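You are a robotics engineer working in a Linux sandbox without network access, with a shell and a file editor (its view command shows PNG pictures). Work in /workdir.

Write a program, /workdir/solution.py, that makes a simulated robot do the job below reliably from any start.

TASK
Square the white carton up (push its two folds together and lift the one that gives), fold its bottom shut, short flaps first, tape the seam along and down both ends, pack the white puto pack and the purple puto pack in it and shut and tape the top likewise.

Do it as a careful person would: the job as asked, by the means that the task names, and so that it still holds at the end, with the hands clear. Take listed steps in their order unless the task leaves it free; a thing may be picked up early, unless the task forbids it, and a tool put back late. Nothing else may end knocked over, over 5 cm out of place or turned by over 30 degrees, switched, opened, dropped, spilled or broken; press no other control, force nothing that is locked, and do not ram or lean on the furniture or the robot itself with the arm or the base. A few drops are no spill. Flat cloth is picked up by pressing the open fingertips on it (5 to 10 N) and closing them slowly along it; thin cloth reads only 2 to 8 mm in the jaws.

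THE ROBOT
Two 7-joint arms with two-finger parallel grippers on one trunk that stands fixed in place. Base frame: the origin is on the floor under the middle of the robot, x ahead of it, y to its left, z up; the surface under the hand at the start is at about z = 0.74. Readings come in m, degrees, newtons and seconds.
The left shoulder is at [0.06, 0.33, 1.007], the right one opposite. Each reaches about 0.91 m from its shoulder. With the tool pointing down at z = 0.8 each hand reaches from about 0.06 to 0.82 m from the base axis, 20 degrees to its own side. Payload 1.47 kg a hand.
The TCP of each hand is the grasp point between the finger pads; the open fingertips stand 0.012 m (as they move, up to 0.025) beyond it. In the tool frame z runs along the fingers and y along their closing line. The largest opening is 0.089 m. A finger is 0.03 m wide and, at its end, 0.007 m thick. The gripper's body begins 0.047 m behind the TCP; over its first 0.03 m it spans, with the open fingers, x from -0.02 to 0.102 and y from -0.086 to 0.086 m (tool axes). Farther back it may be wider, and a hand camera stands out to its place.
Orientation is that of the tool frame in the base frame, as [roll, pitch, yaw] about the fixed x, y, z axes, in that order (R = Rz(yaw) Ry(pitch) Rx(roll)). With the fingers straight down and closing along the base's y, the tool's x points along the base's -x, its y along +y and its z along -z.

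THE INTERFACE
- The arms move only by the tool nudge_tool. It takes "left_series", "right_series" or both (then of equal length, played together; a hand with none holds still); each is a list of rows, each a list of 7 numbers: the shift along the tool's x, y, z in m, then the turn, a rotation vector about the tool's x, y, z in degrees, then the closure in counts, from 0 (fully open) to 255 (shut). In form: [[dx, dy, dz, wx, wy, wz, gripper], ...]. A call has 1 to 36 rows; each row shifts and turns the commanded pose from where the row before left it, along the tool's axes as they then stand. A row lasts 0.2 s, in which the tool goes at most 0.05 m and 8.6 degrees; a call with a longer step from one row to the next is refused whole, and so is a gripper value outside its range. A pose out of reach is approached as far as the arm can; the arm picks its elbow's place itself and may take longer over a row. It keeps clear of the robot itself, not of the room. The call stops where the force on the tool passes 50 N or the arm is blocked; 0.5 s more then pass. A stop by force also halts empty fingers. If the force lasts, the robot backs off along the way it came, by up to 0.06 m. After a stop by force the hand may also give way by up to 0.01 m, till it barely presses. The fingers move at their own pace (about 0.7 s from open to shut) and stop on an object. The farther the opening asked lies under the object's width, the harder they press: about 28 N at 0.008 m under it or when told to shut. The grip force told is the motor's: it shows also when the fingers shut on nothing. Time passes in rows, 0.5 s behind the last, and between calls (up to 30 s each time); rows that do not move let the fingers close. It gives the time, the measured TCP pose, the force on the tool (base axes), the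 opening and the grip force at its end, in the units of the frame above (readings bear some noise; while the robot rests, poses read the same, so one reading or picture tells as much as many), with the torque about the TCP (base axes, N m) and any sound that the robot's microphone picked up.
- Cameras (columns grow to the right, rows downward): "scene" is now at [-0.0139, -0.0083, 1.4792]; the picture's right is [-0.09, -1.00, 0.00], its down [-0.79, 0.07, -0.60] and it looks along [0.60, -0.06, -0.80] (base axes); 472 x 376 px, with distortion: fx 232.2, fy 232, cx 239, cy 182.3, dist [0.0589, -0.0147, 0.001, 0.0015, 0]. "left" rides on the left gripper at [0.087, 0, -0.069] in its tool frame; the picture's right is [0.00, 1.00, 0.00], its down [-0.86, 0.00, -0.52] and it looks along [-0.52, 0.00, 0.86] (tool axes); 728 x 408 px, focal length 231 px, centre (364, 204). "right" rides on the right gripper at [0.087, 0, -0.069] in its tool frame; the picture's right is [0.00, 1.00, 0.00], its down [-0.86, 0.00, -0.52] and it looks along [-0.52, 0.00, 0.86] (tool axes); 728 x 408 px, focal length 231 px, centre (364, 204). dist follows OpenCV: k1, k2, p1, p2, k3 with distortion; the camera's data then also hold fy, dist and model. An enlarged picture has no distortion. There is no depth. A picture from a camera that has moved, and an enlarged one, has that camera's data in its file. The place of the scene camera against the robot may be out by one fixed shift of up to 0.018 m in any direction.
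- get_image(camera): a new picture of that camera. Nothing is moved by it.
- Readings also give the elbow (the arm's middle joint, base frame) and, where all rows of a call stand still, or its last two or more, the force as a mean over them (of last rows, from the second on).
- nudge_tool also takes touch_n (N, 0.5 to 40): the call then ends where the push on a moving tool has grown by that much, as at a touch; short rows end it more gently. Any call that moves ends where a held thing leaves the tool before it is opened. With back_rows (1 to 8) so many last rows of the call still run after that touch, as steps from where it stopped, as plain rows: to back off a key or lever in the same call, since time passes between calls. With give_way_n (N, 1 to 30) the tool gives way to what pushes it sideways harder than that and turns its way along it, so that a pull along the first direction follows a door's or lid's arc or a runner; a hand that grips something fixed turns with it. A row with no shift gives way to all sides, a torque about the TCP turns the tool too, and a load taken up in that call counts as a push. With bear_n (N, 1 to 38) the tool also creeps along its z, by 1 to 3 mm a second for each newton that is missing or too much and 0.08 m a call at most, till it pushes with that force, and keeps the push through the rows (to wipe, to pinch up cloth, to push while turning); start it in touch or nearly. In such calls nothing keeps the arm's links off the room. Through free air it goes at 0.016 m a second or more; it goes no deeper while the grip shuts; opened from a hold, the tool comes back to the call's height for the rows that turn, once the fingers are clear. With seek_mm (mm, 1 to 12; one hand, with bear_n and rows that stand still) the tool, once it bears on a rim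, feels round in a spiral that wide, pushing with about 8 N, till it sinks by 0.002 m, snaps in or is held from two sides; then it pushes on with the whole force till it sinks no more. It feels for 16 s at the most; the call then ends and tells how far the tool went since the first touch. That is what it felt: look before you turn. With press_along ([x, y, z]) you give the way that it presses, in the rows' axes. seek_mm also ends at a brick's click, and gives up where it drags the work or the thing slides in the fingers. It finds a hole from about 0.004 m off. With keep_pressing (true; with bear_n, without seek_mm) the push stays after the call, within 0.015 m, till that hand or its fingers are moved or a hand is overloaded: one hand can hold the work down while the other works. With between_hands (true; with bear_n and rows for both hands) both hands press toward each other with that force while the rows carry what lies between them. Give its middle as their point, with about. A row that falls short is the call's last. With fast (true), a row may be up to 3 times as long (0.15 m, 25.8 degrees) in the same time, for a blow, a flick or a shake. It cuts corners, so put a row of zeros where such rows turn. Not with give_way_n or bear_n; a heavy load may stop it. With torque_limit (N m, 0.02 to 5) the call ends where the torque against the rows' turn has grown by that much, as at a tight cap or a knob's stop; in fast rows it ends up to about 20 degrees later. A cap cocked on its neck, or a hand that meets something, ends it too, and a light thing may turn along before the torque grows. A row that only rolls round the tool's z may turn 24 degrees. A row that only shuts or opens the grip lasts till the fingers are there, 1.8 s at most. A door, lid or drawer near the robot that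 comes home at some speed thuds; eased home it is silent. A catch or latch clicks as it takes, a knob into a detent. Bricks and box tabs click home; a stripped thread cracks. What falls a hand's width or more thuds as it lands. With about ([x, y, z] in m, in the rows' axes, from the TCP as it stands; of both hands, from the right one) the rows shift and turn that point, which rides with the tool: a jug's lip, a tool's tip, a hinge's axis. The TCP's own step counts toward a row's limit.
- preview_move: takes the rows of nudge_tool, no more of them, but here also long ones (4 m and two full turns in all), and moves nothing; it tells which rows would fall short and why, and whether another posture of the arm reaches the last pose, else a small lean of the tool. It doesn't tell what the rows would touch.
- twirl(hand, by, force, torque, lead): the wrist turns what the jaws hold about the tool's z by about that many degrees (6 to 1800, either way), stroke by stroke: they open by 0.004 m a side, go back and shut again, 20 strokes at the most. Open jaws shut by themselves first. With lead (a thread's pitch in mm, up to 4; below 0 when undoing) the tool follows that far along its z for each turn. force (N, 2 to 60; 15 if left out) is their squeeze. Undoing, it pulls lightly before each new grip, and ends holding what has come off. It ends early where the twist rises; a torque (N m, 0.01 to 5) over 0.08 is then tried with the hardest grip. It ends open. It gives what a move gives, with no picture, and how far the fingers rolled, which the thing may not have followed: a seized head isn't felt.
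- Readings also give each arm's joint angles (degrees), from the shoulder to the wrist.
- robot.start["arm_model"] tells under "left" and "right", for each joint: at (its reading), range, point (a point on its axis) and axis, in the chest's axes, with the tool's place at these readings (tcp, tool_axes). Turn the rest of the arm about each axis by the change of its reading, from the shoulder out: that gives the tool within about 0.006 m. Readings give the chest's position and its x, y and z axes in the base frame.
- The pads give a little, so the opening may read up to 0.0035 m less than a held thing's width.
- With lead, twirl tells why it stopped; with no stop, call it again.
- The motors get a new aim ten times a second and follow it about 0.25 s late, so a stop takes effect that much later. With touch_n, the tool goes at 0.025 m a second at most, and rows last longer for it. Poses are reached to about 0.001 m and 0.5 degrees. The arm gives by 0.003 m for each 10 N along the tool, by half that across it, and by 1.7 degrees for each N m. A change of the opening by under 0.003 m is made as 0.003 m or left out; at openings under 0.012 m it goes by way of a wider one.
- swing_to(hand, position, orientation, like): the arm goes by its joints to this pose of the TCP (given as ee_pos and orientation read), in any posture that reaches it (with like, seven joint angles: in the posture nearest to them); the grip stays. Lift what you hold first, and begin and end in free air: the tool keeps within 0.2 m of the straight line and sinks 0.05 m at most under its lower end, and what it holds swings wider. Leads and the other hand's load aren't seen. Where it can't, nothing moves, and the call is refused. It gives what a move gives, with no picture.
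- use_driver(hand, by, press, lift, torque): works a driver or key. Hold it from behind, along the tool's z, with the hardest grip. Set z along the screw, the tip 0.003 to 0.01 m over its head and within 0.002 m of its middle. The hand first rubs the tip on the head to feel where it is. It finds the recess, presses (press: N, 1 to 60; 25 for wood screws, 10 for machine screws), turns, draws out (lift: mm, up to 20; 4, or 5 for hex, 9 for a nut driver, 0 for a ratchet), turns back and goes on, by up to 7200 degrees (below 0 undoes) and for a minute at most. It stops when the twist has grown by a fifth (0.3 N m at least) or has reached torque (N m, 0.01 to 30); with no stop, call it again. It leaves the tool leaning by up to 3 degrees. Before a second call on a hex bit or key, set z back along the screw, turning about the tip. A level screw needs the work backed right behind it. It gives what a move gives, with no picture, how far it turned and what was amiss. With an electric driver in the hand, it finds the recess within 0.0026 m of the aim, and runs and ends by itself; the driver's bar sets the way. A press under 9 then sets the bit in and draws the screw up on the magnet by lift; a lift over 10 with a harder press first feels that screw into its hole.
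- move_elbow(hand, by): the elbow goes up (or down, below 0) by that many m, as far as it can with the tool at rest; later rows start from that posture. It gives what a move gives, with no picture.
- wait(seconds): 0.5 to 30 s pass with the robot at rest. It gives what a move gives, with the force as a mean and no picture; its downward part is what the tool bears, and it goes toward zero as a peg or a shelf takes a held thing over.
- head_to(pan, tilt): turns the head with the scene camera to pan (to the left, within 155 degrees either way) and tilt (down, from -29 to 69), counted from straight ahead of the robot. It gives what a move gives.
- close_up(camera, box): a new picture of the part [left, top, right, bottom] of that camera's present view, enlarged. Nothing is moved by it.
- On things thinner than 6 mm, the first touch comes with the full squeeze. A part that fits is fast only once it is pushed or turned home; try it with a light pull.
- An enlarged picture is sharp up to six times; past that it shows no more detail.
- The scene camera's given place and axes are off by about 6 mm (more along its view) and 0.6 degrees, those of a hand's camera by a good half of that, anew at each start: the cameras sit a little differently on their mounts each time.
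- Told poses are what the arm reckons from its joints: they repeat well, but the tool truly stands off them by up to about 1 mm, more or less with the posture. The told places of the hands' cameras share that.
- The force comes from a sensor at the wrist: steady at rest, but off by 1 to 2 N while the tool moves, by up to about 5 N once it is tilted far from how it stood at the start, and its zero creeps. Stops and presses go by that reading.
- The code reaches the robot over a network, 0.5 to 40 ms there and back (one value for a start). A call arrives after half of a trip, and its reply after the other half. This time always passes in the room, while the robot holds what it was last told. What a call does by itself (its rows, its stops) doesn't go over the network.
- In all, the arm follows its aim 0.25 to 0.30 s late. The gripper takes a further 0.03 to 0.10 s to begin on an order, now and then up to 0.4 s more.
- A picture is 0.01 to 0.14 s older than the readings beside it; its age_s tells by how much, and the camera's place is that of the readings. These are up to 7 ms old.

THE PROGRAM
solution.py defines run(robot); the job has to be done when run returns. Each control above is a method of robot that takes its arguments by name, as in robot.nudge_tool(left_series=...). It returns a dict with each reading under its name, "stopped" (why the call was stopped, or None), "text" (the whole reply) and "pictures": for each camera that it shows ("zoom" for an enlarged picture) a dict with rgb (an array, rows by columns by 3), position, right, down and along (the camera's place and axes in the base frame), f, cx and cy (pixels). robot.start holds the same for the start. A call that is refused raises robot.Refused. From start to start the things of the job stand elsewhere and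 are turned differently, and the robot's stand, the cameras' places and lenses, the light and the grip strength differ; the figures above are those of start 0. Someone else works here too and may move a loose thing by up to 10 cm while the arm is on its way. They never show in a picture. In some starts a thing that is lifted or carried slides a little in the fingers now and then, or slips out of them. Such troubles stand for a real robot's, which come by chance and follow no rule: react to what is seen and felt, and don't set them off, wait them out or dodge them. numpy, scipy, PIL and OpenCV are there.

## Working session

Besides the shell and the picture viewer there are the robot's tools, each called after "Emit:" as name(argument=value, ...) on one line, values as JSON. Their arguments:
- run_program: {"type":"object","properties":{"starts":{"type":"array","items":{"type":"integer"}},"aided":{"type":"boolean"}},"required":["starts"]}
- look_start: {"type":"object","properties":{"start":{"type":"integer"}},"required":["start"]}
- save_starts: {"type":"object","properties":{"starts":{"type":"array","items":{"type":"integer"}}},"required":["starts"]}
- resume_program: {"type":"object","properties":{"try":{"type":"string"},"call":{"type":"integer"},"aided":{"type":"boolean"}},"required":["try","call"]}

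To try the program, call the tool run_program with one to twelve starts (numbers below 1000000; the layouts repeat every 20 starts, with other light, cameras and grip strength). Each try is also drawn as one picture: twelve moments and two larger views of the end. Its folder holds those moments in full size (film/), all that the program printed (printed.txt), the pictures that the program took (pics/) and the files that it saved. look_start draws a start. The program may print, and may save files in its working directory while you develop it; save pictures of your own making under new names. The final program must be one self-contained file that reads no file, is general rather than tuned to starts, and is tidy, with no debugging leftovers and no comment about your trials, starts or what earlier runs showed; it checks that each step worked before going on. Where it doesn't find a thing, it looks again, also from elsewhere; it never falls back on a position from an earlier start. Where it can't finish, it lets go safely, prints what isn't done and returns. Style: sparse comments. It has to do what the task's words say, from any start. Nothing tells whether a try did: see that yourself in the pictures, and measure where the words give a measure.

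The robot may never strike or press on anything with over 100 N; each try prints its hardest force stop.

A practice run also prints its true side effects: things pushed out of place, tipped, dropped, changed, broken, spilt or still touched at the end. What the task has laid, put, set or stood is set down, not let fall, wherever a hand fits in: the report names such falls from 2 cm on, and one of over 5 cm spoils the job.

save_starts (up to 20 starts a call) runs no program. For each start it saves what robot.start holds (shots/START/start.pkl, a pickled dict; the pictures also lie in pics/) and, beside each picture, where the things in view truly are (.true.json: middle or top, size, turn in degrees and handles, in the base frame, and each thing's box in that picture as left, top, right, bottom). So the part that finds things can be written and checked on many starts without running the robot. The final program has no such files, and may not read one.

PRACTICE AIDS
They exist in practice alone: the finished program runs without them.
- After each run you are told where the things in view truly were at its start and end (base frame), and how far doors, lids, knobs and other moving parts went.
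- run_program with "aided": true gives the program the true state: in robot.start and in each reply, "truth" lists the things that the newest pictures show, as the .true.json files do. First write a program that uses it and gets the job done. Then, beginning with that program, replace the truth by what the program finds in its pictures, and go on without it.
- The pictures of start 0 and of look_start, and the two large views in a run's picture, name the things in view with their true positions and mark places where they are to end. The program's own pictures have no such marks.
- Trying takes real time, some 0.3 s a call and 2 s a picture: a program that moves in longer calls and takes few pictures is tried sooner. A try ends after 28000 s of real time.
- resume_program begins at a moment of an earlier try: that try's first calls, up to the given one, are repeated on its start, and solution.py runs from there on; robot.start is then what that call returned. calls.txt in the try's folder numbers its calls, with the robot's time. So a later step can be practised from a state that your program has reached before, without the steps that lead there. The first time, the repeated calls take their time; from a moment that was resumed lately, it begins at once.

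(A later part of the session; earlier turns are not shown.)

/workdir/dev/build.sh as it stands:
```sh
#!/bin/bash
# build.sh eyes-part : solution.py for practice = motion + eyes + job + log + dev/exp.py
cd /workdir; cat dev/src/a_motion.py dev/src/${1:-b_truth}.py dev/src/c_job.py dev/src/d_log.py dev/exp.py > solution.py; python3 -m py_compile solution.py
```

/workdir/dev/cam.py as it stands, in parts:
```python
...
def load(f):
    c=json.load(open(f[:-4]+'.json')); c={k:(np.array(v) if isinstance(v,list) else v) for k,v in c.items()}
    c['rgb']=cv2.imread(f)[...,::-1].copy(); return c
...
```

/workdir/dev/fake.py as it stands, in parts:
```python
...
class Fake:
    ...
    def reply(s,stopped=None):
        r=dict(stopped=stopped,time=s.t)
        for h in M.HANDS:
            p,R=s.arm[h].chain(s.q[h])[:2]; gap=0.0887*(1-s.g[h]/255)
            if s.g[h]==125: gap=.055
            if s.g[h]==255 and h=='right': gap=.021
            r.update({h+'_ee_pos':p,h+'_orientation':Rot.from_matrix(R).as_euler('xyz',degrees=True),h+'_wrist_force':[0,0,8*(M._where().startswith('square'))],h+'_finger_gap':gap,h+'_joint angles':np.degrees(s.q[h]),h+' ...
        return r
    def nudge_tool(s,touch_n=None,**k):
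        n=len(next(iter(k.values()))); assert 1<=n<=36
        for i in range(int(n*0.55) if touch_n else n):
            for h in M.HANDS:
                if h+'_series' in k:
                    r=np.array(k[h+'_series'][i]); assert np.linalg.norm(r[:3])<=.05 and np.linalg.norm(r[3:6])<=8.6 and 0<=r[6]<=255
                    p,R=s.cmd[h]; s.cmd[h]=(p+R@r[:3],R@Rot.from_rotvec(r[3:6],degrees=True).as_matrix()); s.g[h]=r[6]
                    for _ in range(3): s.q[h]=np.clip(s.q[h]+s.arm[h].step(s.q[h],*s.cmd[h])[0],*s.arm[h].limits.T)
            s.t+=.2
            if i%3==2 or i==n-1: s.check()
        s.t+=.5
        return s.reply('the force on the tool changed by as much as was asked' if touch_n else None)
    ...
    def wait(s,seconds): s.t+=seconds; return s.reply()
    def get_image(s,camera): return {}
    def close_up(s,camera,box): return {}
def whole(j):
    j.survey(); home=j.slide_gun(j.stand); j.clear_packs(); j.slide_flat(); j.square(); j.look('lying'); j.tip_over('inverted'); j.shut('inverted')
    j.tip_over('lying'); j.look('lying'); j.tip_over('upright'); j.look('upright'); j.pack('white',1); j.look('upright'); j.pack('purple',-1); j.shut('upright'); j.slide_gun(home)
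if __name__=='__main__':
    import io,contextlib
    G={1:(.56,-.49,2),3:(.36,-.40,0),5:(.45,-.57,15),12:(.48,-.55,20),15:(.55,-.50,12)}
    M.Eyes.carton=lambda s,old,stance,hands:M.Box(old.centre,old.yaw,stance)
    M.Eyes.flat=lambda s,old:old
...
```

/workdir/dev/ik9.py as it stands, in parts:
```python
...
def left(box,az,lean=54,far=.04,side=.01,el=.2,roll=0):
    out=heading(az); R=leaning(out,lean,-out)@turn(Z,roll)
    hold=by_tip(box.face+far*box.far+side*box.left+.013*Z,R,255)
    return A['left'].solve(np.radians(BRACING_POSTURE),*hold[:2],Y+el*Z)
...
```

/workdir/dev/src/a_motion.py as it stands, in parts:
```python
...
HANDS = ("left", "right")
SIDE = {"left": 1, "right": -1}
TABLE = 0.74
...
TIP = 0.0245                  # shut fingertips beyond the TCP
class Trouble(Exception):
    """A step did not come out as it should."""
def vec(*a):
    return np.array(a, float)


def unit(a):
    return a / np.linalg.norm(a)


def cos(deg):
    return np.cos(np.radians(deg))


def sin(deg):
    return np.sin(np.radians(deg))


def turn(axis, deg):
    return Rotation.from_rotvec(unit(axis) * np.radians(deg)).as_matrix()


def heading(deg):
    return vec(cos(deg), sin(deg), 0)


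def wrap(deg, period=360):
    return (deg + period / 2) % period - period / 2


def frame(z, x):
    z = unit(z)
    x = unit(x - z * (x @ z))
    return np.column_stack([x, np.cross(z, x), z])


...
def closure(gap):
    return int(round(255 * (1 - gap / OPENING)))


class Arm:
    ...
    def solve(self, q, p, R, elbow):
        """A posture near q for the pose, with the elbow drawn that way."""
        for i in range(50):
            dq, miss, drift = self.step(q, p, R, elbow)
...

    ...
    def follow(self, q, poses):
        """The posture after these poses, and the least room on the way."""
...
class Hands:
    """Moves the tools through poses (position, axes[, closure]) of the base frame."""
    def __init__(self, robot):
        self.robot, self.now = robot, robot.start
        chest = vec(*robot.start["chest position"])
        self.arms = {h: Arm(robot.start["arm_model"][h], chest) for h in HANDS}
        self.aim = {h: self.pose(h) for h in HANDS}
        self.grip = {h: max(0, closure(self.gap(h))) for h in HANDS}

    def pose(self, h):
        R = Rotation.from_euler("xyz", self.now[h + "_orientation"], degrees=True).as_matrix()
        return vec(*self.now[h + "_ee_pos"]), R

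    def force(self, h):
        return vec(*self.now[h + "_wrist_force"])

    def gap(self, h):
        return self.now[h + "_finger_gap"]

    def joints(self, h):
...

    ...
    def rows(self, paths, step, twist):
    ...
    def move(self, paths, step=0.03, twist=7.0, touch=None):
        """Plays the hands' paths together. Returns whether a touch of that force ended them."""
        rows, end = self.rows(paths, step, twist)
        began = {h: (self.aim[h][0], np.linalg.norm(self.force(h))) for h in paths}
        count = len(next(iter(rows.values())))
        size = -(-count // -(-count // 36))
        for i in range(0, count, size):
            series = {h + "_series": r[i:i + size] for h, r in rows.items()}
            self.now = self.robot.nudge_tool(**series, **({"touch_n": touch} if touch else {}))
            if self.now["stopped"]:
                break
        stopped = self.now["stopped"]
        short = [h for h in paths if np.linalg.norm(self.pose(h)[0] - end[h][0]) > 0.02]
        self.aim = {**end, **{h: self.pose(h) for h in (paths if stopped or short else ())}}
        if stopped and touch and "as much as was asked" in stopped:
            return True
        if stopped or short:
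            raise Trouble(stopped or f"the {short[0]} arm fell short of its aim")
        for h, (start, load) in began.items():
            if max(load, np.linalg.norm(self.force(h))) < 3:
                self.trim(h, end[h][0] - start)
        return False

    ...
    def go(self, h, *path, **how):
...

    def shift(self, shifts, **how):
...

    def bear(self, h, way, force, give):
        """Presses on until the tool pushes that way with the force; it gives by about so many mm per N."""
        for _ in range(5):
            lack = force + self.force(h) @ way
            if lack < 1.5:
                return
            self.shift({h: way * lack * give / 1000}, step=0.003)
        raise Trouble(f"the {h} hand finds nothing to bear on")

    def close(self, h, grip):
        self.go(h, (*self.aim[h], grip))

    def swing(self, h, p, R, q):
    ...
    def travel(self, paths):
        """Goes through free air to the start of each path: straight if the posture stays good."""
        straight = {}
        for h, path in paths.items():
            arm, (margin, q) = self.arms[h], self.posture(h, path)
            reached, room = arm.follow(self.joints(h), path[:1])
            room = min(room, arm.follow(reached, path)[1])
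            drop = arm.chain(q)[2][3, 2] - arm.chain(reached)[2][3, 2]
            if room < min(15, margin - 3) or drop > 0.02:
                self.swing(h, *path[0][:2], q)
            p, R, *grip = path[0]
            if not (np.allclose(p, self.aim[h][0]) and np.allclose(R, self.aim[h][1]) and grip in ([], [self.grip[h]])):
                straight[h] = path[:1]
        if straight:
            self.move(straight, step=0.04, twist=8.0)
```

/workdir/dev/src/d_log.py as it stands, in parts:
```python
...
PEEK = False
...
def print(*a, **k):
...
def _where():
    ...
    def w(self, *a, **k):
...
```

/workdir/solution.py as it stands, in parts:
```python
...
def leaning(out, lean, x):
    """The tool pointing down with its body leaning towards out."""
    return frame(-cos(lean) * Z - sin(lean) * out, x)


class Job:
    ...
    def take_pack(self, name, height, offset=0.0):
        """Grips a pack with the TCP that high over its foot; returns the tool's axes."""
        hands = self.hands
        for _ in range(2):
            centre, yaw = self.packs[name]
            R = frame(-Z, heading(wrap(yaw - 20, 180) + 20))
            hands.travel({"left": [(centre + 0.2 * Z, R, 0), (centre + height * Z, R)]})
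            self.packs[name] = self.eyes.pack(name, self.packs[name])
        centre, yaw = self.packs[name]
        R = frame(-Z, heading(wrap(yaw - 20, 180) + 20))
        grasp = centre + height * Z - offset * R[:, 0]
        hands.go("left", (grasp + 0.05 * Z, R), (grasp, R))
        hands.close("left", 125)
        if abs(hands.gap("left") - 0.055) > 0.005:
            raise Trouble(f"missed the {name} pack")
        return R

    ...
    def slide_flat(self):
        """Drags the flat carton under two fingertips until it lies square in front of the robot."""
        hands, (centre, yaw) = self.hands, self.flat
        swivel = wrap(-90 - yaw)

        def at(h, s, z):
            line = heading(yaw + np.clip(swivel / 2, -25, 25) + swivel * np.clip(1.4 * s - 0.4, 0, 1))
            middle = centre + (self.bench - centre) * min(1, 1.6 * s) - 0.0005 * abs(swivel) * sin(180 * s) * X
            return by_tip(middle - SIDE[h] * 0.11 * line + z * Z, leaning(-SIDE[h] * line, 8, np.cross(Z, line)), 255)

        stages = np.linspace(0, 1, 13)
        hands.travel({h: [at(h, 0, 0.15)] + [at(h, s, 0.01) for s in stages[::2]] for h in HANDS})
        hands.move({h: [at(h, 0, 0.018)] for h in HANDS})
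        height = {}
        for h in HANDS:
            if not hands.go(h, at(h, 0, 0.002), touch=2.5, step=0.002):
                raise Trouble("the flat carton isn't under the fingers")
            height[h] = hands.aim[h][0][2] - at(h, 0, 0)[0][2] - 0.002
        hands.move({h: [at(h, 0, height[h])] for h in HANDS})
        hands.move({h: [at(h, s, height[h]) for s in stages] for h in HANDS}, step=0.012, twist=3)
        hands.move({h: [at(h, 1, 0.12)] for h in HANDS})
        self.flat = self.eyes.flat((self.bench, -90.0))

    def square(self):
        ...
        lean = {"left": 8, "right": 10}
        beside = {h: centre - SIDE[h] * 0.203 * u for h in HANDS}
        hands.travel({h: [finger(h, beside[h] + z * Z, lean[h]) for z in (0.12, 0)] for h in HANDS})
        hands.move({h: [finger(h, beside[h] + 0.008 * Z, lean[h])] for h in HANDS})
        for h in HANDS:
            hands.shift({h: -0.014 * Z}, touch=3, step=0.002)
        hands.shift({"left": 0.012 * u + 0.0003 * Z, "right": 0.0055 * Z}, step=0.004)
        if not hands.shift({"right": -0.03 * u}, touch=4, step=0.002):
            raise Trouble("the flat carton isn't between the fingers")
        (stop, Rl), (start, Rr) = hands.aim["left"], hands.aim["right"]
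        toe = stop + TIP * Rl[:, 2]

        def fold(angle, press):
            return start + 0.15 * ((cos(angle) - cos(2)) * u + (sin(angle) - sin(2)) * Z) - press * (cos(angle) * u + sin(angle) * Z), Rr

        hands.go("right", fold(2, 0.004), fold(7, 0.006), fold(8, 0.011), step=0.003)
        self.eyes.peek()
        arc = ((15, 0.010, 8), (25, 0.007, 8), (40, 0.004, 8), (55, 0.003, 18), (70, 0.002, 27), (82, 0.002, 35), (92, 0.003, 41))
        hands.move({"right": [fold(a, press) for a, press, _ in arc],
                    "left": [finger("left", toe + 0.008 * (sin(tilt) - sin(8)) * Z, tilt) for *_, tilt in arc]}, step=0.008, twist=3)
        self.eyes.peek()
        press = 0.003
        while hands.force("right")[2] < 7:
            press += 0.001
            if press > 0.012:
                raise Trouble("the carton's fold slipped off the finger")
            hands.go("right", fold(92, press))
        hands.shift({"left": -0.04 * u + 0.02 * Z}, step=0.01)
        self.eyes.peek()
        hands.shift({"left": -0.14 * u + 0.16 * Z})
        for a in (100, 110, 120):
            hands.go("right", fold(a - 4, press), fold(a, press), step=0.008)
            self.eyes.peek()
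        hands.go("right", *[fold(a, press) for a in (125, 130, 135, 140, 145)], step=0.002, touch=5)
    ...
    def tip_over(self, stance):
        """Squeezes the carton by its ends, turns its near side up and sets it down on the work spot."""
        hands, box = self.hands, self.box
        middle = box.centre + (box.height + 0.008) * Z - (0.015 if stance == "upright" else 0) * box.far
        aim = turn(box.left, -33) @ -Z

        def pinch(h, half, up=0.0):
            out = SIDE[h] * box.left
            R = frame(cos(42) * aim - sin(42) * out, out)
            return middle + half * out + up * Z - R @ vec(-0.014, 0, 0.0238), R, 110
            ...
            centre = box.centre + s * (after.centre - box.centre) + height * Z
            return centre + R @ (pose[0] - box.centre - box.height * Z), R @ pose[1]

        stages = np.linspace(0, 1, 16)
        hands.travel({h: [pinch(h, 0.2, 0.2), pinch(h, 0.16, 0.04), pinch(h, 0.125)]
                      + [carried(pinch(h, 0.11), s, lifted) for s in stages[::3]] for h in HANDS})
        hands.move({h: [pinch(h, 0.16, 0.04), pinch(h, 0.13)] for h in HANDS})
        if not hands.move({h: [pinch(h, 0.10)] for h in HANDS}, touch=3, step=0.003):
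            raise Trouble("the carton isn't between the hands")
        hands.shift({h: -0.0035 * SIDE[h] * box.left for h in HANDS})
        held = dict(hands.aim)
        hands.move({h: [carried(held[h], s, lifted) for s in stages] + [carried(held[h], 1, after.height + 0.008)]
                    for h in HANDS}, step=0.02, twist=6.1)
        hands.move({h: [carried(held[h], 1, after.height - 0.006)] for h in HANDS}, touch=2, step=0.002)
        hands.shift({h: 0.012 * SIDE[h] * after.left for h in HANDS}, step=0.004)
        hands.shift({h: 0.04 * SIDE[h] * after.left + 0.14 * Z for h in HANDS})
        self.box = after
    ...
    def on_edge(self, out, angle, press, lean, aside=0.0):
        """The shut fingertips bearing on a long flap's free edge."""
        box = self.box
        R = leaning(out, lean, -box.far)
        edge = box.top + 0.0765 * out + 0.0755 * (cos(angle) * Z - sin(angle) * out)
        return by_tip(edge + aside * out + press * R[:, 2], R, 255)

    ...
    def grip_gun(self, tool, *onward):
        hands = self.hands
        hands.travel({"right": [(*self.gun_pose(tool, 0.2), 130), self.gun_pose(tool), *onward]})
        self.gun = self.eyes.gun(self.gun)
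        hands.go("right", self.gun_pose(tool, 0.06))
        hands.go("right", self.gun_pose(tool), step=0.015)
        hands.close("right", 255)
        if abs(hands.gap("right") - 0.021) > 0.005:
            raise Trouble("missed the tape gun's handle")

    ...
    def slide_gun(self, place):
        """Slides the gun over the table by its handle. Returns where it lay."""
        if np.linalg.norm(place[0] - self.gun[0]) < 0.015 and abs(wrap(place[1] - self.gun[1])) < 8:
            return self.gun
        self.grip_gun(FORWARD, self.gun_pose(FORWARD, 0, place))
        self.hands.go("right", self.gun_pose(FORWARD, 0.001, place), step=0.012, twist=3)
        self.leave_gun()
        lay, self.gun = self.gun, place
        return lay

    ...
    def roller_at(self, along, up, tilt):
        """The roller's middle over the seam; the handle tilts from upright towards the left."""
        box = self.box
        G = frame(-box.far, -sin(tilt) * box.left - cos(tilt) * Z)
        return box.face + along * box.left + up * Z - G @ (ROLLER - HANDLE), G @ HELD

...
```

View /workdir/dev/m.png

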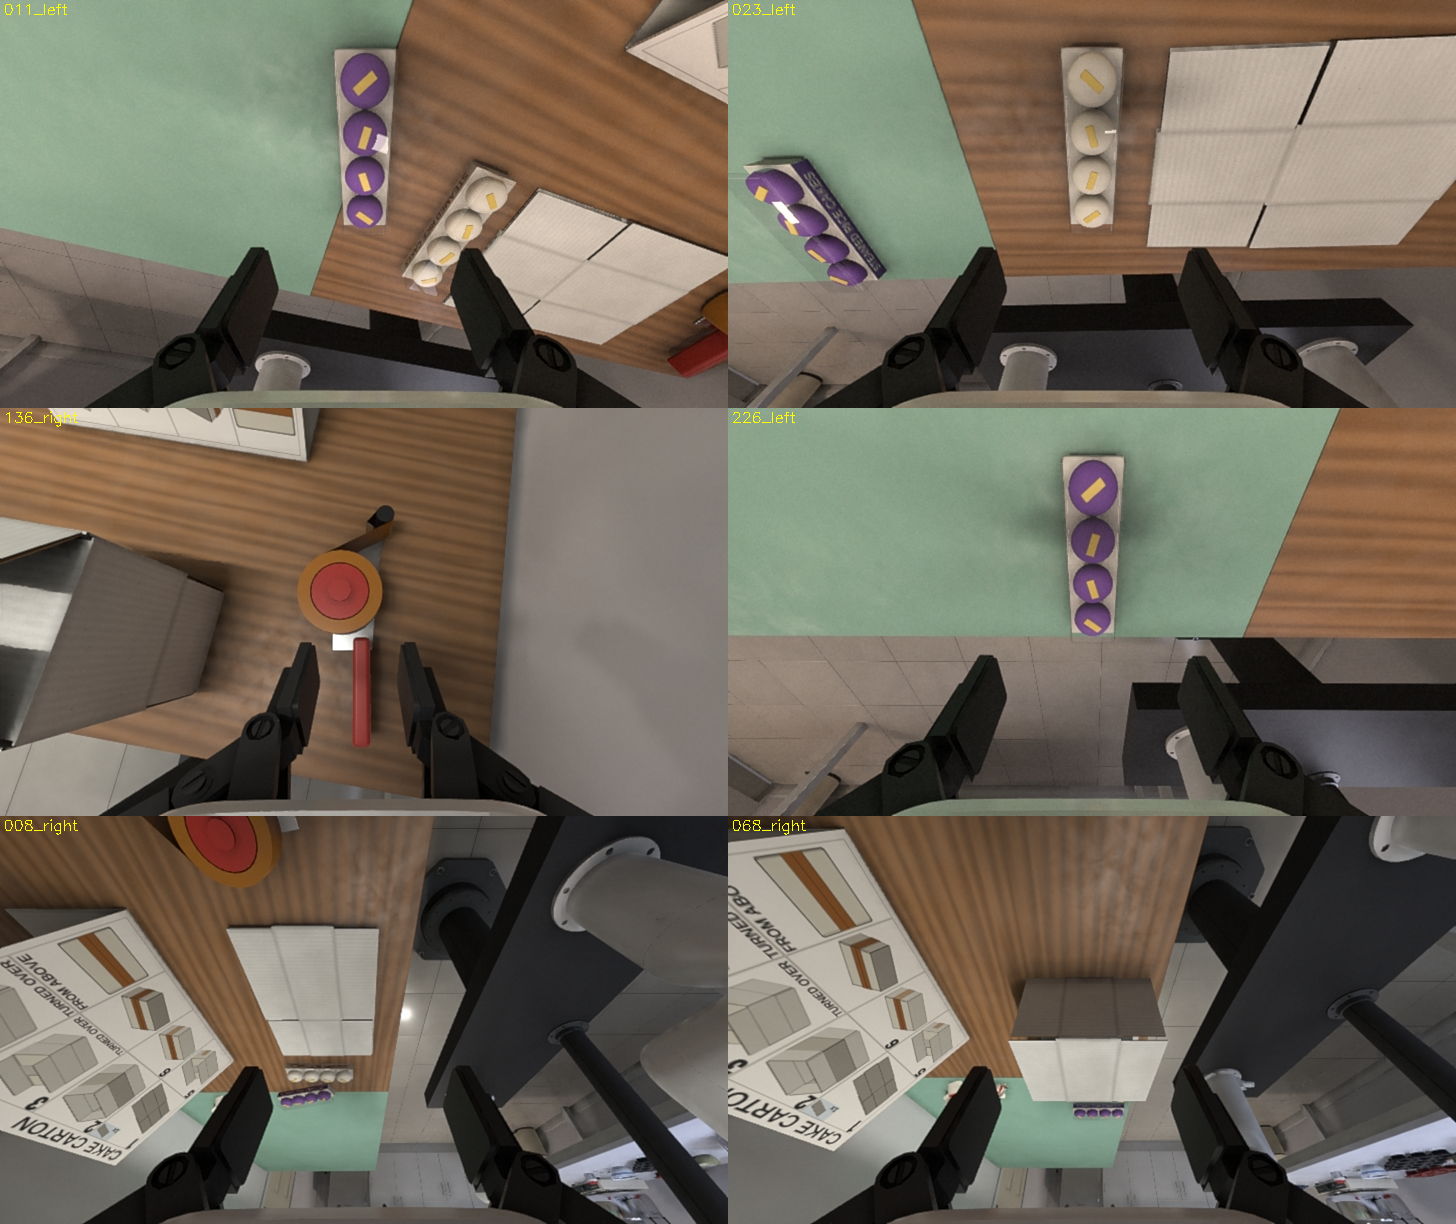

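```bash
cd /workdir/dev; cp -r src src_049; python3 - <<'E'
s=open('src/a_motion.py').read()
s=s.replace('''        self.grip = {h: max(0, closure(self.gap(h))) for h in HANDS}
''','''        self.grip = {h: max(0, closure(self.gap(h))) for h in HANDS}
        self.zero = {h: vec(*self.now[h + "_wrist_force"]) for h in HANDS}
        self.load = dict.fromkeys(HANDS)
''')
s=s.replace('''        return vec(*self.now[h + "_wrist_force"])

''','''        return vec(*self.now[h + "_wrist_force"]) - self.zero[h]

    def tare(self, *hands):
        for h in hands:
            self.zero[h] = vec(*self.now[h + "_wrist_force"])

    def heard(self, sound):
        return any(line.startswith("heard") and sound in line for line in self.now["text"].splitlines())

''')
a=s.index("        count = len(next(iter(rows.values())))"); b=s.index("        for h, (start, load) in began")
s=s[:a]+'''        count = len(next(iter(rows.values())))
        size = -(-count // -(-count // 36))
        for i in range(0, count, size):
            series = {h + "_series": r[i:i + size] for h, r in rows.items()}
            self.now = self.robot.nudge_tool(**series, **({"touch_n": touch} if touch else {}))
            stopped, short = self.now["stopped"], "out of reach" in self.now["text"]
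            if stopped or short:
                break
        self.aim = {**end, **{h: self.pose(h) for h in paths if stopped or short}}
        if stopped and touch and "as much as was asked" in stopped:
            return True
        if stopped and "left the tool" in stopped and not any(self.load[h] for h in paths):
            return self.move(paths, step, twist, touch)
        if stopped or short:
            raise Trouble(stopped or "an arm fell short of its aim")
'''+s[b:]
a=s.index("    def bear("); b=s.index("    def close(")
s=s[:a]+'''    def bear(self, h, way, force, give):
        """Presses on until the tool pushes that way with the force; it gives by about so many mm per N."""
        for _ in range(10):
            lack = force + self.force(h) @ way
            if lack < 1.5:
                return
            self.shift({h: way * min(lack * give / 1000, 0.004)}, step=0.003)
        raise Trouble(f"the {h} hand finds nothing to bear on")

'''+s[b:]
s=s.replace('''        if straight:
            self.move(straight, step=0.04, twist=8.0)
''','''        if straight:
            self.move(straight, step=0.04, twist=8.0)
        self.tare(*paths)
''')
open('src/a_motion.py','w').write(s)
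E
cat > src/b_truth.py <<'E'


class Box:
    HEIGHTS = {"lying": 0.078, "inverted": 0.1255, "upright": 0.0515}

    def __init__(self, centre, yaw, stance):
        self.centre, self.yaw, self.stance = vec(centre[0], centre[1], TABLE), yaw, stance
        self.far, self.left = heading(yaw), heading(yaw + 90)
        self.height = self.HEIGHTS[stance]
        self.top = self.centre + (self.height + 0.05) * Z
        self.face = self.top + 0.0015 * Z


class Eyes:
    def __init__(s, robot, hands):
        s.robot, s.hands, s.T, s.fresh = robot, hands, {}, set()
        s.take(robot.start); s.n = 0
    def take(s, r):
        for t in r.get('truth') or []:
            s.T[t['name']] = t; s.fresh.add(t['name'])
    def shots(s, cams, label, prior=None):
        import pickle
        s.fresh = set(); pics = {}
        for c in cams:
            r = s.robot.get_image(camera=c); s.take(r); p = dict(r['pictures'][c])
            p['rgb'] = cv2.imencode('.png', np.asarray(p['rgb']))[1]; pics[c] = p
        if isinstance(prior, Box): prior = (prior.centre, prior.yaw, prior.stance)
        s.n += 1
        pickle.dump(dict(label=label, where=_where(), prior=prior, pics=pics, truth=dict(s.T), fresh=s.fresh,
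                         now={k: v for k, v in s.hands.now.items() if k.startswith(('left_', 'right_', 'time'))}), open(f'look{s.n:03d}.pkl', 'wb'))
    def state(s):
        ab = lambda n: ''.join(w[0] for w in n.split()[2:4])
        c = s.T.get('white carton', {})
        print('     T', ' '.join(f"{ab(n)}={t['now']:.0f}" for n, t in sorted(s.T.items(), key=lambda a: ab(a[0])[::-1])
              if 'now' in t and n in s.fresh and abs(t['now']) > 1.5 and ab(n) != 'bw'), *((c.get('centre'), c.get('yaw'), c.get('tilt')) if 'white carton' in s.fresh else ()))
    def peek(s):
        if PEEK:
            s.fresh = set(); s.take(s.robot.close_up(camera='scene', box=[150, 90, 350, 250])); s.state()
    def P(s, n): return vec(*s.T['white carton ' + n]['centre'])
    def thing(s, n):
        t = s.T[n]; print('     ', n, t['centre'], t['yaw'], t.get('tilt'), '' if n in s.fresh else 'STALE'); return vec(*t['centre'][:2], TABLE), t['yaw']
    def _flat(s):
        a, b = s.P('left wall'), s.P('back wall'); u = unit((b - a) * [1, 1, 0])
        c = a + 0.111 * u; c[2] = TABLE
        return c, np.degrees(np.arctan2(u[1], u[0]))
    def survey(s):
        s.shots(['scene', 'left', 'right'], 'survey')
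        return s._flat(), {n: s.thing(n + ' puto pack') for n in PACKS}, s.thing('red tape gun')
    def flat(s, old):
        s.shots(['scene', 'left', 'right'], 'flat', old); f = s._flat()
        print('     flat', *f, 'wanted', *old)
        return f
    def pack(s, n, old):
        s.shots(['left'], 'pack ' + n, old); return s.thing(n + ' puto pack')
    def gun(s, old):
        s.shots(['right'], 'gun', old); return s.thing('red tape gun')
    def gun_in_hand(s):
        s.shots(['right'], 'held'); t = s.T['red tape gun']
        p, R = s.hands.pose('right'); G = R @ HELD.T
        print('     held', (G.T @ (vec(*t['centre']) - p) + HANDLE).round(4), t['yaw'], t.get('tilt'))
    def carton(s, old, label='carton'):
        s.shots(['left', 'right', 'scene'], label, old); s.state()
        a, b = s.P('left wall'), s.P('right wall')
        if not {'white carton left wall', 'white carton right wall'} <= s.fresh:
            print('STALE')
            if label == 'moved': return old
        d = a - b
        if d[1] < 0: d = -d
        yaw = np.degrees(np.arctan2(d[1], d[0])) - 90
        if old.stance != 'lying' and 'white carton' in s.fresh: yaw = wrap(s.T['white carton']['yaw'] + 90, 180)
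        print('     box', ((a + b) / 2).round(4), round(yaw, 1))
        return Box((a + b) / 2, yaw, old.stance)
    def moved(s, old):
        return np.linalg.norm(s.carton(old, 'moved').centre - old.centre) > 0.012
E
cat > src/c_job.py <<'E'


PACKS = ("white", "purple")
ROLLER = vec(0.1415, -0.0505, 0.030)      # in the gun's frame: x to the nose, z off its plate
HANDLE = vec(-0.058, -0.017, 0.0294)
END, TAIL = 0.113, 0.058
TAPING_POSTURE, BRACING_POSTURE = (46, -54, -28, 140, -38, 48, -156), (-22, 100, 100, 85, -50, 72, -68)
FORWARD = frame(-Z, X)                    # tool down, its camera on the far side
TAKEN, HELD = turn(Y, -40) @ FORWARD, turn(Y, -46.5) @ FORWARD


def by_tip(point, R, *grip, tip=TIP):
    return (point - tip * R[:, 2], R, *grip)


def leaning(out, lean, x):
    """The tool pointing down with its body leaning towards out."""
    return frame(-cos(lean) * Z - sin(lean) * out, x)


class Job:
    def __init__(self, robot):
        self.hands = Hands(robot)
        self.eyes = Eyes(robot, self.hands)

    # ---- looking

    def watch_pose(self, h, at):
        out = SIDE[h] * Y
        return vec(at[0], max(at[1], -0.16), 1.08) + 0.26 * out, leaning(out, 15, out), 0

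    def look(self):
        self.hands.travel({h: [self.watch_pose(h, self.box.centre)] for h in HANDS})
        self.box = self.eyes.carton(self.box)
        return self.box

    def approach(self, paths):
        self.hands.travel(paths)
        if self.eyes.moved(self.box):
            raise Trouble("the carton has been moved")

    def survey(self):
        self.hands.shift({h: (1.12 - self.hands.aim[h][0][2]) * Z for h in HANDS})
        self.hands.travel({h: [self.watch_pose(h, (0.42, -0.08))] for h in HANDS})
        self.flat, self.packs, self.gun = self.eyes.survey()
        self.bench = vec(np.clip(self.flat[0][0] - 0.04, 0.40, 0.48), -0.12, TABLE)
        self.spot = vec(min(self.bench[0] + 0.04, 0.50), -0.16, TABLE)
        (x, y, _), yaw = self.gun
        self.stand = vec(np.clip(x, 0.49, 0.56), min(y, max(y - 0.07, -0.5)), TABLE), 5.0

    # ---- the packs

    def take_pack(self, name, height, offset=0.0):
        """Grips a pack with the TCP that high over its foot; returns the tool's axes."""
        hands = self.hands
        for _ in range(4):
            centre, yaw = self.packs[name]
            R = frame(-Z, heading(wrap(yaw - 20, 180) + 20))
            hands.travel({"left": [(centre + 0.17 * Z, R, 0), (centre + height * Z, R)]})
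            self.packs[name] = self.eyes.pack(name, self.packs[name])
            if np.linalg.norm(self.packs[name][0] - centre) < 0.015:
                break
        centre, yaw = self.packs[name]
        R = frame(-Z, heading(wrap(yaw - 20, 180) + 20))
        grasp = centre + height * Z - offset * R[:, 0]
        hands.go("left", (centre + 0.08 * Z, R))
        if hands.go("left", (grasp + 0.01 * Z, R), (grasp, R), touch=5, step=0.005):
            raise Trouble(f"a finger came down on the {name} pack")
        hands.close("left", 125)
        if abs(hands.gap("left") - 0.055) > 0.005:
            raise Trouble(f"missed the {name} pack")
        hands.load["left"] = name
        return R

    def park(self, name, y):
        hands = self.hands
        R = self.take_pack(name, 0.031)
        to = vec(self.bench[0] - 0.03, y, TABLE)
        hands.go("left", (hands.aim["left"][0] + 0.07 * Z, R), (to + 0.101 * Z, FORWARD))
        hands.go("left", (to + 0.027 * Z, FORWARD), touch=2.5, step=0.005)
        hands.load["left"] = None
        hands.close("left", 0)
        hands.shift({"left": 0.14 * Z})
        self.packs[name] = (to, 0.0)

    def pack(self, name, side):
        """Lowers a pack beside a long wall, rolled so that the gripper fits between the flaps."""
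        hands, box = self.hands, self.look()
        R = self.take_pack(name, 0.053, 0.012)
        out = side * box.far
        rolled = leaning(-out, 18, -box.left)
        edge = box.centre + 0.006 * Z + 0.015 * out + 0.012 * box.left
        low = edge + 0.028 * (cos(18) * out + sin(18) * Z) - 0.053 * rolled[:, 2]
        over = low + 0.2 * Z - 0.008 * out
        hands.go("left", (hands.aim["left"][0] + 0.2 * Z, R))
        self.approach({"left": [(over, rolled), (low, rolled)]})
        hands.go("left", (over - 0.1 * Z, rolled), step=0.015)
        hands.go("left", (low - 0.001 * Z, rolled), touch=6, step=0.005)
        self.eyes.peek()
        hands.load["left"] = None
        hands.close("left", closure(0.064))
        hands.go("left", (low + 0.1 * Z - 0.012 * out, rolled), (low + 0.2 * Z - 0.012 * out, rolled), step=0.015)

    # ---- squaring

    def slide_flat(self):
        """Drags the flat carton under two fingertips until it lies square in front of the robot."""
        hands, (centre, yaw) = self.hands, self.flat
        swivel = wrap(-90 - yaw)

        def at(h, s, z):
            line = heading(yaw + np.clip(swivel / 2, -25, 25) + swivel * np.clip(1.4 * s - 0.4, 0, 1))
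            middle = centre + (self.bench - centre) * min(1, 1.6 * s) - 0.0005 * abs(swivel) * sin(180 * s) * X
            return by_tip(middle - SIDE[h] * 0.11 * line + z * Z, leaning(-SIDE[h] * line, 8, np.cross(Z, line)), 255)

        stages = np.linspace(0, 1, 13)
        hands.travel({h: [at(h, 0, 0.15)] + [at(h, s, 0.01) for s in stages[::2]] for h in HANDS})
        self.flat = self.eyes.flat(self.flat)
        if np.linalg.norm(self.flat[0] - centre) > 0.015:
            raise Trouble("the flat carton has been moved")
        hands.move({h: [at(h, 0, 0.018)] for h in HANDS})
        height = {}
        for h in HANDS:
            if not hands.go(h, at(h, 0, 0.002), touch=2.5, step=0.002):
                raise Trouble("the flat carton isn't under the fingers")
            height[h] = hands.aim[h][0][2] - at(h, 0, 0)[0][2] - 0.002
        hands.move({h: [at(h, 0, height[h])] for h in HANDS})
        hands.move({h: [at(h, s, height[h]) for s in stages] for h in HANDS}, step=0.012, twist=3)
        hands.move({h: [at(h, 1, 0.12)] for h in HANDS})
        hands.travel({h: [self.watch_pose(h, self.bench)] for h in HANDS})
        self.flat = self.eyes.flat((self.bench, -90.0))

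    def square(self):
        hands = self.hands
        centre, yaw = self.flat
        u = heading(yaw)
        v = np.cross(Z, u)

        def finger(h, point, lean):
            return by_tip(point, leaning(-SIDE[h] * u, lean, v), 255)

        lean = {"left": 8, "right": 10}
        beside = {h: centre - SIDE[h] * 0.203 * u for h in HANDS}
        hands.travel({h: [finger(h, beside[h] + z * Z, lean[h]) for z in (0.12, 0)] for h in HANDS})
        self.flat = self.eyes.flat(self.flat)
        if np.linalg.norm(self.flat[0] - centre) > 0.012:
            raise Trouble("the flat carton has been moved")
        hands.move({h: [finger(h, beside[h] + 0.008 * Z, lean[h])] for h in HANDS})
        for h in HANDS:
            hands.shift({h: -0.014 * Z}, touch=3, step=0.002)
        hands.shift({"left": 0.012 * u + 0.0003 * Z, "right": 0.0055 * Z}, step=0.004)
        if not hands.shift({"right": -0.03 * u}, touch=4, step=0.002):
            raise Trouble("the flat carton isn't between the fingers")
        (stop, Rl), (start, Rr) = hands.aim["left"], hands.aim["right"]
        toe = stop + TIP * Rl[:, 2]

        def fold(angle, press):
            return start + 0.15 * ((cos(angle) - cos(2)) * u + (sin(angle) - sin(2)) * Z) - press * (cos(angle) * u + sin(angle) * Z), Rr

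        hands.go("right", fold(2, 0.004), fold(7, 0.006), fold(8, 0.011), step=0.003)
        self.eyes.peek()
        arc = ((15, 0.010, 8), (25, 0.007, 8), (40, 0.004, 8), (55, 0.003, 18), (70, 0.002, 27), (82, 0.002, 35), (92, 0.003, 41))
        hands.move({"right": [fold(a, press) for a, press, _ in arc],
                    "left": [finger("left", toe + 0.008 * (sin(tilt) - sin(8)) * Z, tilt) for *_, tilt in arc]}, step=0.008, twist=3)
        self.eyes.peek()
        press = 0.003
        while hands.force("right")[2] < 7:
            press += 0.001
            if press > 0.012:
                raise Trouble("the carton's fold slipped off the finger")
            hands.go("right", fold(92, press))
        hands.shift({"left": -0.04 * u + 0.02 * Z}, step=0.01)
        hands.shift({"left": -0.14 * u + 0.16 * Z})
        hands.go("right", *[fold(a, press) for a in range(96, 121, 4)], step=0.006)
        hands.go("right", *[fold(a, press) for a in (125, 130, 135, 140, 145)], step=0.002, touch=5)
        self.eyes.peek()
        hands.wait(8)
        hands.go("right", *[fold(a, -0.002) for a in (130, 120, 110, 100, 90, 80)], step=0.008)
        hands.shift({"right": 0.03 * u + 0.08 * Z})
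        self.box = Box(centre - 0.075 * u, yaw + 90, "lying")

    # ---- turning over

    def tip_over(self, stance):
        """Squeezes the carton by its ends, turns its near side up and sets it down on the work spot."""
        hands, box = self.hands, self.look()
        middle = box.centre + (box.height + 0.008) * Z - (0.015 if stance == "upright" else 0) * box.far
        aim = turn(box.left, -33) @ -Z

        def pinch(h, half, up=0.0):
            out = SIDE[h] * box.left
            R = frame(cos(42) * aim - sin(42) * out, out)
            return middle + half * out + up * Z - R @ vec(-0.014, 0, 0.0238), R, 110

        after = Box(self.bench if stance == "lying" else self.spot, 0.0, stance)
        lifted = max(box.height, after.height) + 0.055

        def carried(pose, s, height):
            R = turn(Z, (after.yaw - box.yaw) * s) @ turn(box.left, 90 * s)
            centre = box.centre + s * (after.centre - box.centre) + height * Z
            return centre + R @ (pose[0] - box.centre - box.height * Z), R @ pose[1]

        stages = np.linspace(0, 1, 16)
        self.approach({h: [pinch(h, 0.18, 0.16), pinch(h, 0.15, 0.04), pinch(h, 0.125)]
                       + [carried(pinch(h, 0.11), s, lifted) for s in stages[::3]] for h in HANDS})
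        hands.move({h: [pinch(h, 0.15, 0.04), pinch(h, 0.13)] for h in HANDS})
        if not hands.move({h: [pinch(h, 0.10)] for h in HANDS}, touch=3, step=0.003):
            raise Trouble("the carton isn't between the hands")
        hands.shift({h: -0.0035 * SIDE[h] * box.left for h in HANDS})
        held = dict(hands.aim)
        hands.move({h: [carried(held[h], s, lifted) for s in stages] + [carried(held[h], 1, after.height + 0.008)]
                    for h in HANDS}, step=0.02, twist=6.1)
        hands.move({h: [carried(held[h], 1, after.height - 0.006)] for h in HANDS}, touch=2, step=0.002)
        hands.shift({h: 0.012 * SIDE[h] * after.left for h in HANDS}, step=0.004)
        hands.shift({h: 0.04 * SIDE[h] * after.left + 0.14 * Z for h in HANDS})
        self.box = after

    # ---- flaps

    def fold_short(self):
        hands, box = self.hands, self.look()

        def finger(h, angle, clear=0.0, reach=0.048):
            out = SIDE[h] * box.left
            R = leaning(out, 15, out)
            normal, along = cos(angle) * out + sin(angle) * Z, cos(angle) * Z - sin(angle) * out
            hinge = box.top + 0.1115 * out - 0.003 * Z
            return by_tip(hinge + reach * along + normal * (0.0015 + clear + 0.016 * abs(R[:, 0] @ normal)), R, 255)

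        self.approach({h: [finger(h, 0, 0.03, 0.11), finger(h, 120)] for h in HANDS})
        hands.move({h: [finger(h, 0, 0.025)] for h in HANDS})
        hands.move({h: [finger(h, a) for a in range(0, 121, 10)] for h in HANDS}, step=0.008)
        hands.wait(8)
        hands.move({h: [finger(h, a) for a in (105, 90, 75, 60)] for h in HANDS}, step=0.01)
        hands.shift({h: 0.1 * Z + 0.03 * SIDE[h] * box.left for h in HANDS})

    def on_edge(self, out, angle, press, lean, aside=0.0):
        """The shut fingertips bearing on a long flap's free edge."""
        box = self.box
        R = leaning(out, lean, -box.far)
        edge = box.top + 0.0765 * out + 0.0755 * (cos(angle) * Z - sin(angle) * out)
        return by_tip(edge + aside * out + press * R[:, 2], R, 255)

    def fold_near(self):
        hands, box = self.hands, self.look()
        R = leaning(box.far, 10, box.far)
        hold = lambda z, aside=0.0: by_tip(box.top + 0.028 * box.far + aside * box.left + z * Z, R, 0, tip=0.0123)
        edge = lambda angle, press: self.on_edge(-box.far, angle, press, 25)
        self.approach({"left": [hold(0.12, 0.2), hold(0.055), hold(0)], "right": [edge(0, -0.05), edge(88, 0)]})
        hands.move({"left": [hold(0.055, 0.08), hold(0.05)], "right": [edge(0, -0.03), edge(0, -0.012)]})
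        hands.go("left", hold(-0.011), step=0.01)
        hands.go("right", edge(0, 0.003), step=0.004)
        hands.go("right", *[edge(a, 0.003) for a in range(5, 31, 5)], step=0.004)
        self.eyes.peek()
        hands.go("left", hold(0.055), hold(0.06, 0.1), hold(0.12, 0.24))
        hands.go("right", *[edge(a, 0.003) for a in (36, 42, 50, 60, 70, 80)], step=0.007)
        hands.wait(4)
        hands.go("right", *[edge(a, -0.002) for a in (70, 55, 40)], step=0.012)
        hands.shift({"right": 0.09 * Z})

    def fold_far(self):
        hands, box = self.hands, self.look()
        edge = lambda angle, press: self.on_edge(box.far, angle, press, 3, 0.004)
        self.approach({"right": [edge(0, -0.05), edge(88, 0)]})
        hands.go("right", edge(0, -0.012))
        hands.go("right", edge(0, 0.003), step=0.004)
        hands.go("right", *[edge(a, 0.003) for a in range(5, 86, 8)], step=0.006)
        hands.wait(4)
        hands.go("right", *[edge(a, -0.002) for a in (70, 55, 40)], step=0.012)
        hands.shift({"right": 0.09 * Z})

    # ---- the tape gun

    def gun_pose(self, tool, up=0.0, place=None):
        centre, yaw = place or self.gun
        return centre + turn(Z, yaw) @ HANDLE + up * Z, turn(Z, yaw) @ tool

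    def carry_pose(self):
        return vec(self.spot[0], self.spot[1] - 0.15, 1.17), HELD

    def grip_gun(self, tool, *onward):
        hands = self.hands
        for _ in range(4):
            hands.travel({"right": [(*self.gun_pose(tool, 0.17), 130), self.gun_pose(tool), *onward]})
            expected, self.gun = self.gun, self.eyes.gun(self.gun)
            if np.linalg.norm(self.gun[0] - expected[0]) < 0.015:
                break
        hands.go("right", self.gun_pose(tool, 0.055))
        if hands.go("right", self.gun_pose(tool), step=0.005, touch=6):
            raise Trouble("a finger came down on the tape gun")
        hands.close("right", 255)
        if abs(hands.gap("right") - 0.021) > 0.005:
            raise Trouble("missed the tape gun's handle")
        hands.load["right"] = "gun"

    def leave_gun(self):
        hands = self.hands
        hands.load["right"] = None
        hands.close("right", 130)
        hands.shift({"right": -0.05 * hands.aim["right"][1][:, 2] + 0.01 * Z}, step=0.015)
        hands.shift({"right": 0.2 * Z})

    def slide_gun(self, place):
        """Slides the gun over the table by its handle. Returns where it lay."""
        if np.linalg.norm(place[0] - self.gun[0]) < 0.015 and abs(wrap(place[1] - self.gun[1])) < 8:
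            return self.gun
        self.grip_gun(FORWARD, self.gun_pose(FORWARD, 0, place))
        self.hands.go("right", self.gun_pose(FORWARD, 0.001, place), step=0.012, twist=3)
        self.leave_gun()
        lay, self.gun = self.gun, place
        return lay

    def take_gun(self):
        self.grip_gun(TAKEN, self.gun_pose(TAKEN, 0.3), self.carry_pose())
        self.hands.go("right", self.gun_pose(TAKEN, 0.3), self.carry_pose())
        self.carrying = self.hands.joints("right")
        self.eyes.gun_in_hand()

    def put_gun(self):
        hands, self.gun = self.hands, self.stand
        hands.swing("right", *self.carry_pose(), self.carrying)
        self.eyes.gun_in_hand()
        hands.go("right", self.gun_pose(TAKEN, 0.3), self.gun_pose(HELD, 0.06), self.gun_pose(HELD, 0.03))
        hands.go("right", self.gun_pose(HELD, -0.004), touch=3, step=0.003)
        self.leave_gun()

    # ---- taping

    def roller_at(self, along, up, tilt):
        """The roller's middle over the seam; the handle tilts from upright towards the left."""
        box = self.box
        G = frame(-box.far, -sin(tilt) * box.left - cos(tilt) * Z)
        return box.face + along * box.left + up * Z + self.bias - G @ (ROLLER - HANDLE), G @ HELD

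    def pressing(self, along, up, tilt, facing, force):
        """The roller pressed on a point of the seam that faces so many degrees up from the left."""
        normal, limp = vec(cos(facing), sin(facing)), vec(cos(tilt - 9.5), -sin(tilt - 9.5))
        give = force * (0.0005 * normal + 0.0012 * limp * (limp @ normal))
        return self.roller_at(*(vec(along, up) + 0.012 * normal - give), tilt)

    def roll(self, *stops, step=0.006):
        """Rolls through the stops and sets the press right at the last."""
        hands, (*_, tilt, facing, force) = self.hands, stops[-1]
        normal = cos(facing) * self.box.left + sin(facing) * Z
        give = 0.0005 + 0.0012 * cos(facing + tilt - 9.5) ** 2
        for _ in range(8):
            hands.go("right", *[self.pressing(*stop) for stop in stops], step=step, twist=4)
            lack = force - hands.force("right") @ normal
            if abs(lack) < 1.3:
                return
            self.bias, stops = self.bias - normal * np.clip(lack * give, -0.005, 0.005), stops[-1:]
        raise Trouble("the roller doesn't bear on the carton")

    def tape_first_end(self):
        hands, box = self.hands, self.box
        R = leaning(box.left, 11, box.left)
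        hold = lambda z: by_tip(box.face + 0.03 * box.left + z * Z, R, 82, tip=0.021)
        self.approach({"left": [hold(0.12), hold(0)]})
        hands.go("left", hold(0.06))
        hands.go("left", hold(0), step=0.01)
        hands.bear("left", -Z, 13, 0.6)
        self.bias = np.zeros(3)
        start = self.roller_at(-END - 0.035, 0.06, -2)
        hands.swing("right", *start, hands.arms["right"].solve(np.radians(TAPING_POSTURE), *start, 0 * Z))
        self.eyes.gun_in_hand()
        hands.go("right", self.roller_at(-END - 0.03, -TAIL, -2))
        hands.tare("right")
        self.roll((-END, -TAIL, -2, 180, 4.5), step=0.004)
        self.roll((-END, -0.03, -2, 180, 4.5))
        self.roll((-END, -0.008, -2, 180, 4.5))
        corner = [(-END + 0.001, 0, -2, facing, 4.5) for facing in (180, 150, 120, 90)]
        self.roll(*corner, (-END + 0.009, 0, -2, 90, 6), step=0.003)
        self.roll((-0.08, 0, -2, 90, 6))
        self.roll((-0.055, 0, -2, 90, 6))
        self.eyes.peek()
        hands.shift({"left": 0.07 * Z + 0.03 * box.left})

    def tape_second_end(self):
        hands, box = self.hands, self.box
        out = heading(box.yaw + 55)
        R = leaning(out, 60, -out)
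        hold = lambda z: by_tip(box.face + 0.045 * box.far + 0.035 * box.left + (z + 0.014) * Z, R, 255)
        aside = hold(0.07)[0] + 0.03 * box.far + 0.06 * box.left, R, 255
        ready = vec(aside[0][0], 0.18, 1.1), R, 255
        arm = hands.arms["left"]
        q = arm.solve(np.radians(BRACING_POSTURE), *hold(0)[:2], Y - 0.35 * Z)
        hands.go("left", (ready[0] - 0.05 * X, hands.aim["left"][1], 255))
        hands.swing("left", *ready[:2], arm.follow(q, [aside, ready])[0])
        for along, tilt in ((-0.025, 9), (0.005, 20), (0.035, 30), (0.065, 40), (0.095, 50)):
            self.roll((along, 0, tilt, 90, 6), step=0.012)
        hands.go("left", aside, hold(0.03), hold(0.008))
        hands.tare("left")
        hands.bear("left", -Z, 13, 0.7)
        self.roll((END - 0.003, 0, 50, 90, 6))
        hands.go("right", self.roller_at(END + 0.018, 0.011, 50), step=0.005)
        # The wall's rim would jam the roller, so the tape is dabbed on past it.
        for up in (-0.003, -0.011, -0.02):
            hands.go("right", self.roller_at(END + 0.018, up, 50), step=0.005)
            self.roll((END, up, 50, 0, 4.5), step=0.004)
            if up > -0.02:
                hands.go("right", self.roller_at(END + 0.018, up, 50), step=0.005)
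        self.roll((END, -0.04, 50, 0, 4.5))
        self.roll((END, -TAIL, 50, 0, 4.5))
        for tilt, back in ((42, 0), (38, 0.002), (34, 0.005), (30, 0.008)):
            hands.go("right", self.pressing(END + back, -TAIL, tilt, 0, 4.5), twist=3)
            if hands.heard("snap"):
                break
        hands.go("right", self.roller_at(END + 0.035, -TAIL, 36), step=0.006)
        self.eyes.peek()
        hands.go("left", hold(0.03), aside, ready)
        hands.go("right", self.roller_at(END + 0.04, 0.06, 32), self.roller_at(0, 0.06, 10), self.roller_at(-END - 0.035, 0.06, -2))

    def tape(self):
        self.look()
        self.take_gun()
        self.tape_first_end()
        self.tape_second_end()
        self.put_gun()

    def shut(self):
        self.fold_short()
        self.fold_near()
        self.fold_far()
        self.tape()

    def whole(self):
        self.survey()
        home = self.slide_gun(self.stand)
        for name, y in zip(sorted(PACKS, key=lambda n: -self.packs[n][0][1]), (0.48, 0.34)):
            self.park(name, y)
        self.slide_flat()
        self.square()
        self.tip_over("inverted")
        self.shut()
        self.tip_over("lying")
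        self.tip_over("upright")
        self.pack("white", 1)
        self.pack("purple", -1)
        self.shut()
        self.slide_gun(home)
        self.look()
E
cat > exp.py <<'E'


@guarded
def run(robot):
    Job(robot).whole()
E
python3 - <<'E'
s=open('fake.py').read()
a=s.index('def whole(j):'); b=s.index("if __name__")
s=s[:a]+"def whole(j): j.whole()\n"+s[b:]
s=s.replace("M.Eyes.carton=lambda s,old,stance,hands:M.Box(old.centre,old.yaw,stance)","M.Eyes.carton=lambda s,old,*a:old\n    M.Eyes.gun_in_hand=lambda s:None\n    M.Eyes.shots=lambda *a:None\n    M.Job.roll=lambda s,*st,step=.006:s.hands.go('right',*[s.pressing(*x) for x in st],step=step,twist=4)")
s=s.replace("r=dict(stopped=stopped,time=s.t)","r=dict(stopped=stopped,time=s.t,text='')")
s=s.replace("    def nudge_tool(s,touch_n=None,**k):\n","    def nudge_tool(s,touch_n=None,**k):\n        if M._where().startswith(('take_pack','grip_gun','pack:')): touch_n=None\n")
s=s.replace("[0,0,8*(M._where().startswith('square'))]","[0,0,8*(M._where().startswith('square') and h=='right' and p[2]<.905 and p[2]>.89)]")
open('fake.py','w').write(s)
E
./build.sh; cd ..; (python3 dev/fake.py 2 3 6 9 > /tmp/f1.txt 2>&1 &  python3 dev/fake.py 11 14 10 13 > /tmp/f2.txt 2>&1; wait); cat /tmp/f1.txt /tmp/f2.txt | cut -c1-420
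```

```text
2 84s 1 swings the carton's fold slipped off the finger | 84 square:509 r[0.4 -0.1565 0.9053] F[0 0 0]   []
3 95s 4 swings the carton's fold slipped off the finger | 95 square:509 r[0.4 -0.1565 0.9053] F[0 0 0]   []
6 88s 2 swings the carton's fold slipped off the finger | 88 square:509 r[0.476 -0.1565 0.9053] F[0 0 0]   []
9 93s 2 swings the carton's fold slipped off the finger | 93 square:509 r[0.48 -0.1565 0.9053] F[0 0 0]   []
11 100s 4 swings the carton's fold slipped off the finger | 100 square:509 r[0.4 -0.1565 0.9053] F[0 0 0]   []
14 100s 2 swings the carton's fold slipped off the finger | 100 square:509 r[0.4 -0.1565 0.9053] F[0 0 0]   []
10 90s 2 swings the carton's fold slipped off the finger | 90 square:509 r[0.48 -0.1565 0.9053] F[0 0 0]   []
13 93s 2 swings the carton's fold slipped off the finger | 93 square:509 r[0.4 -0.1565 0.9053] F[0 0 0]   []
```

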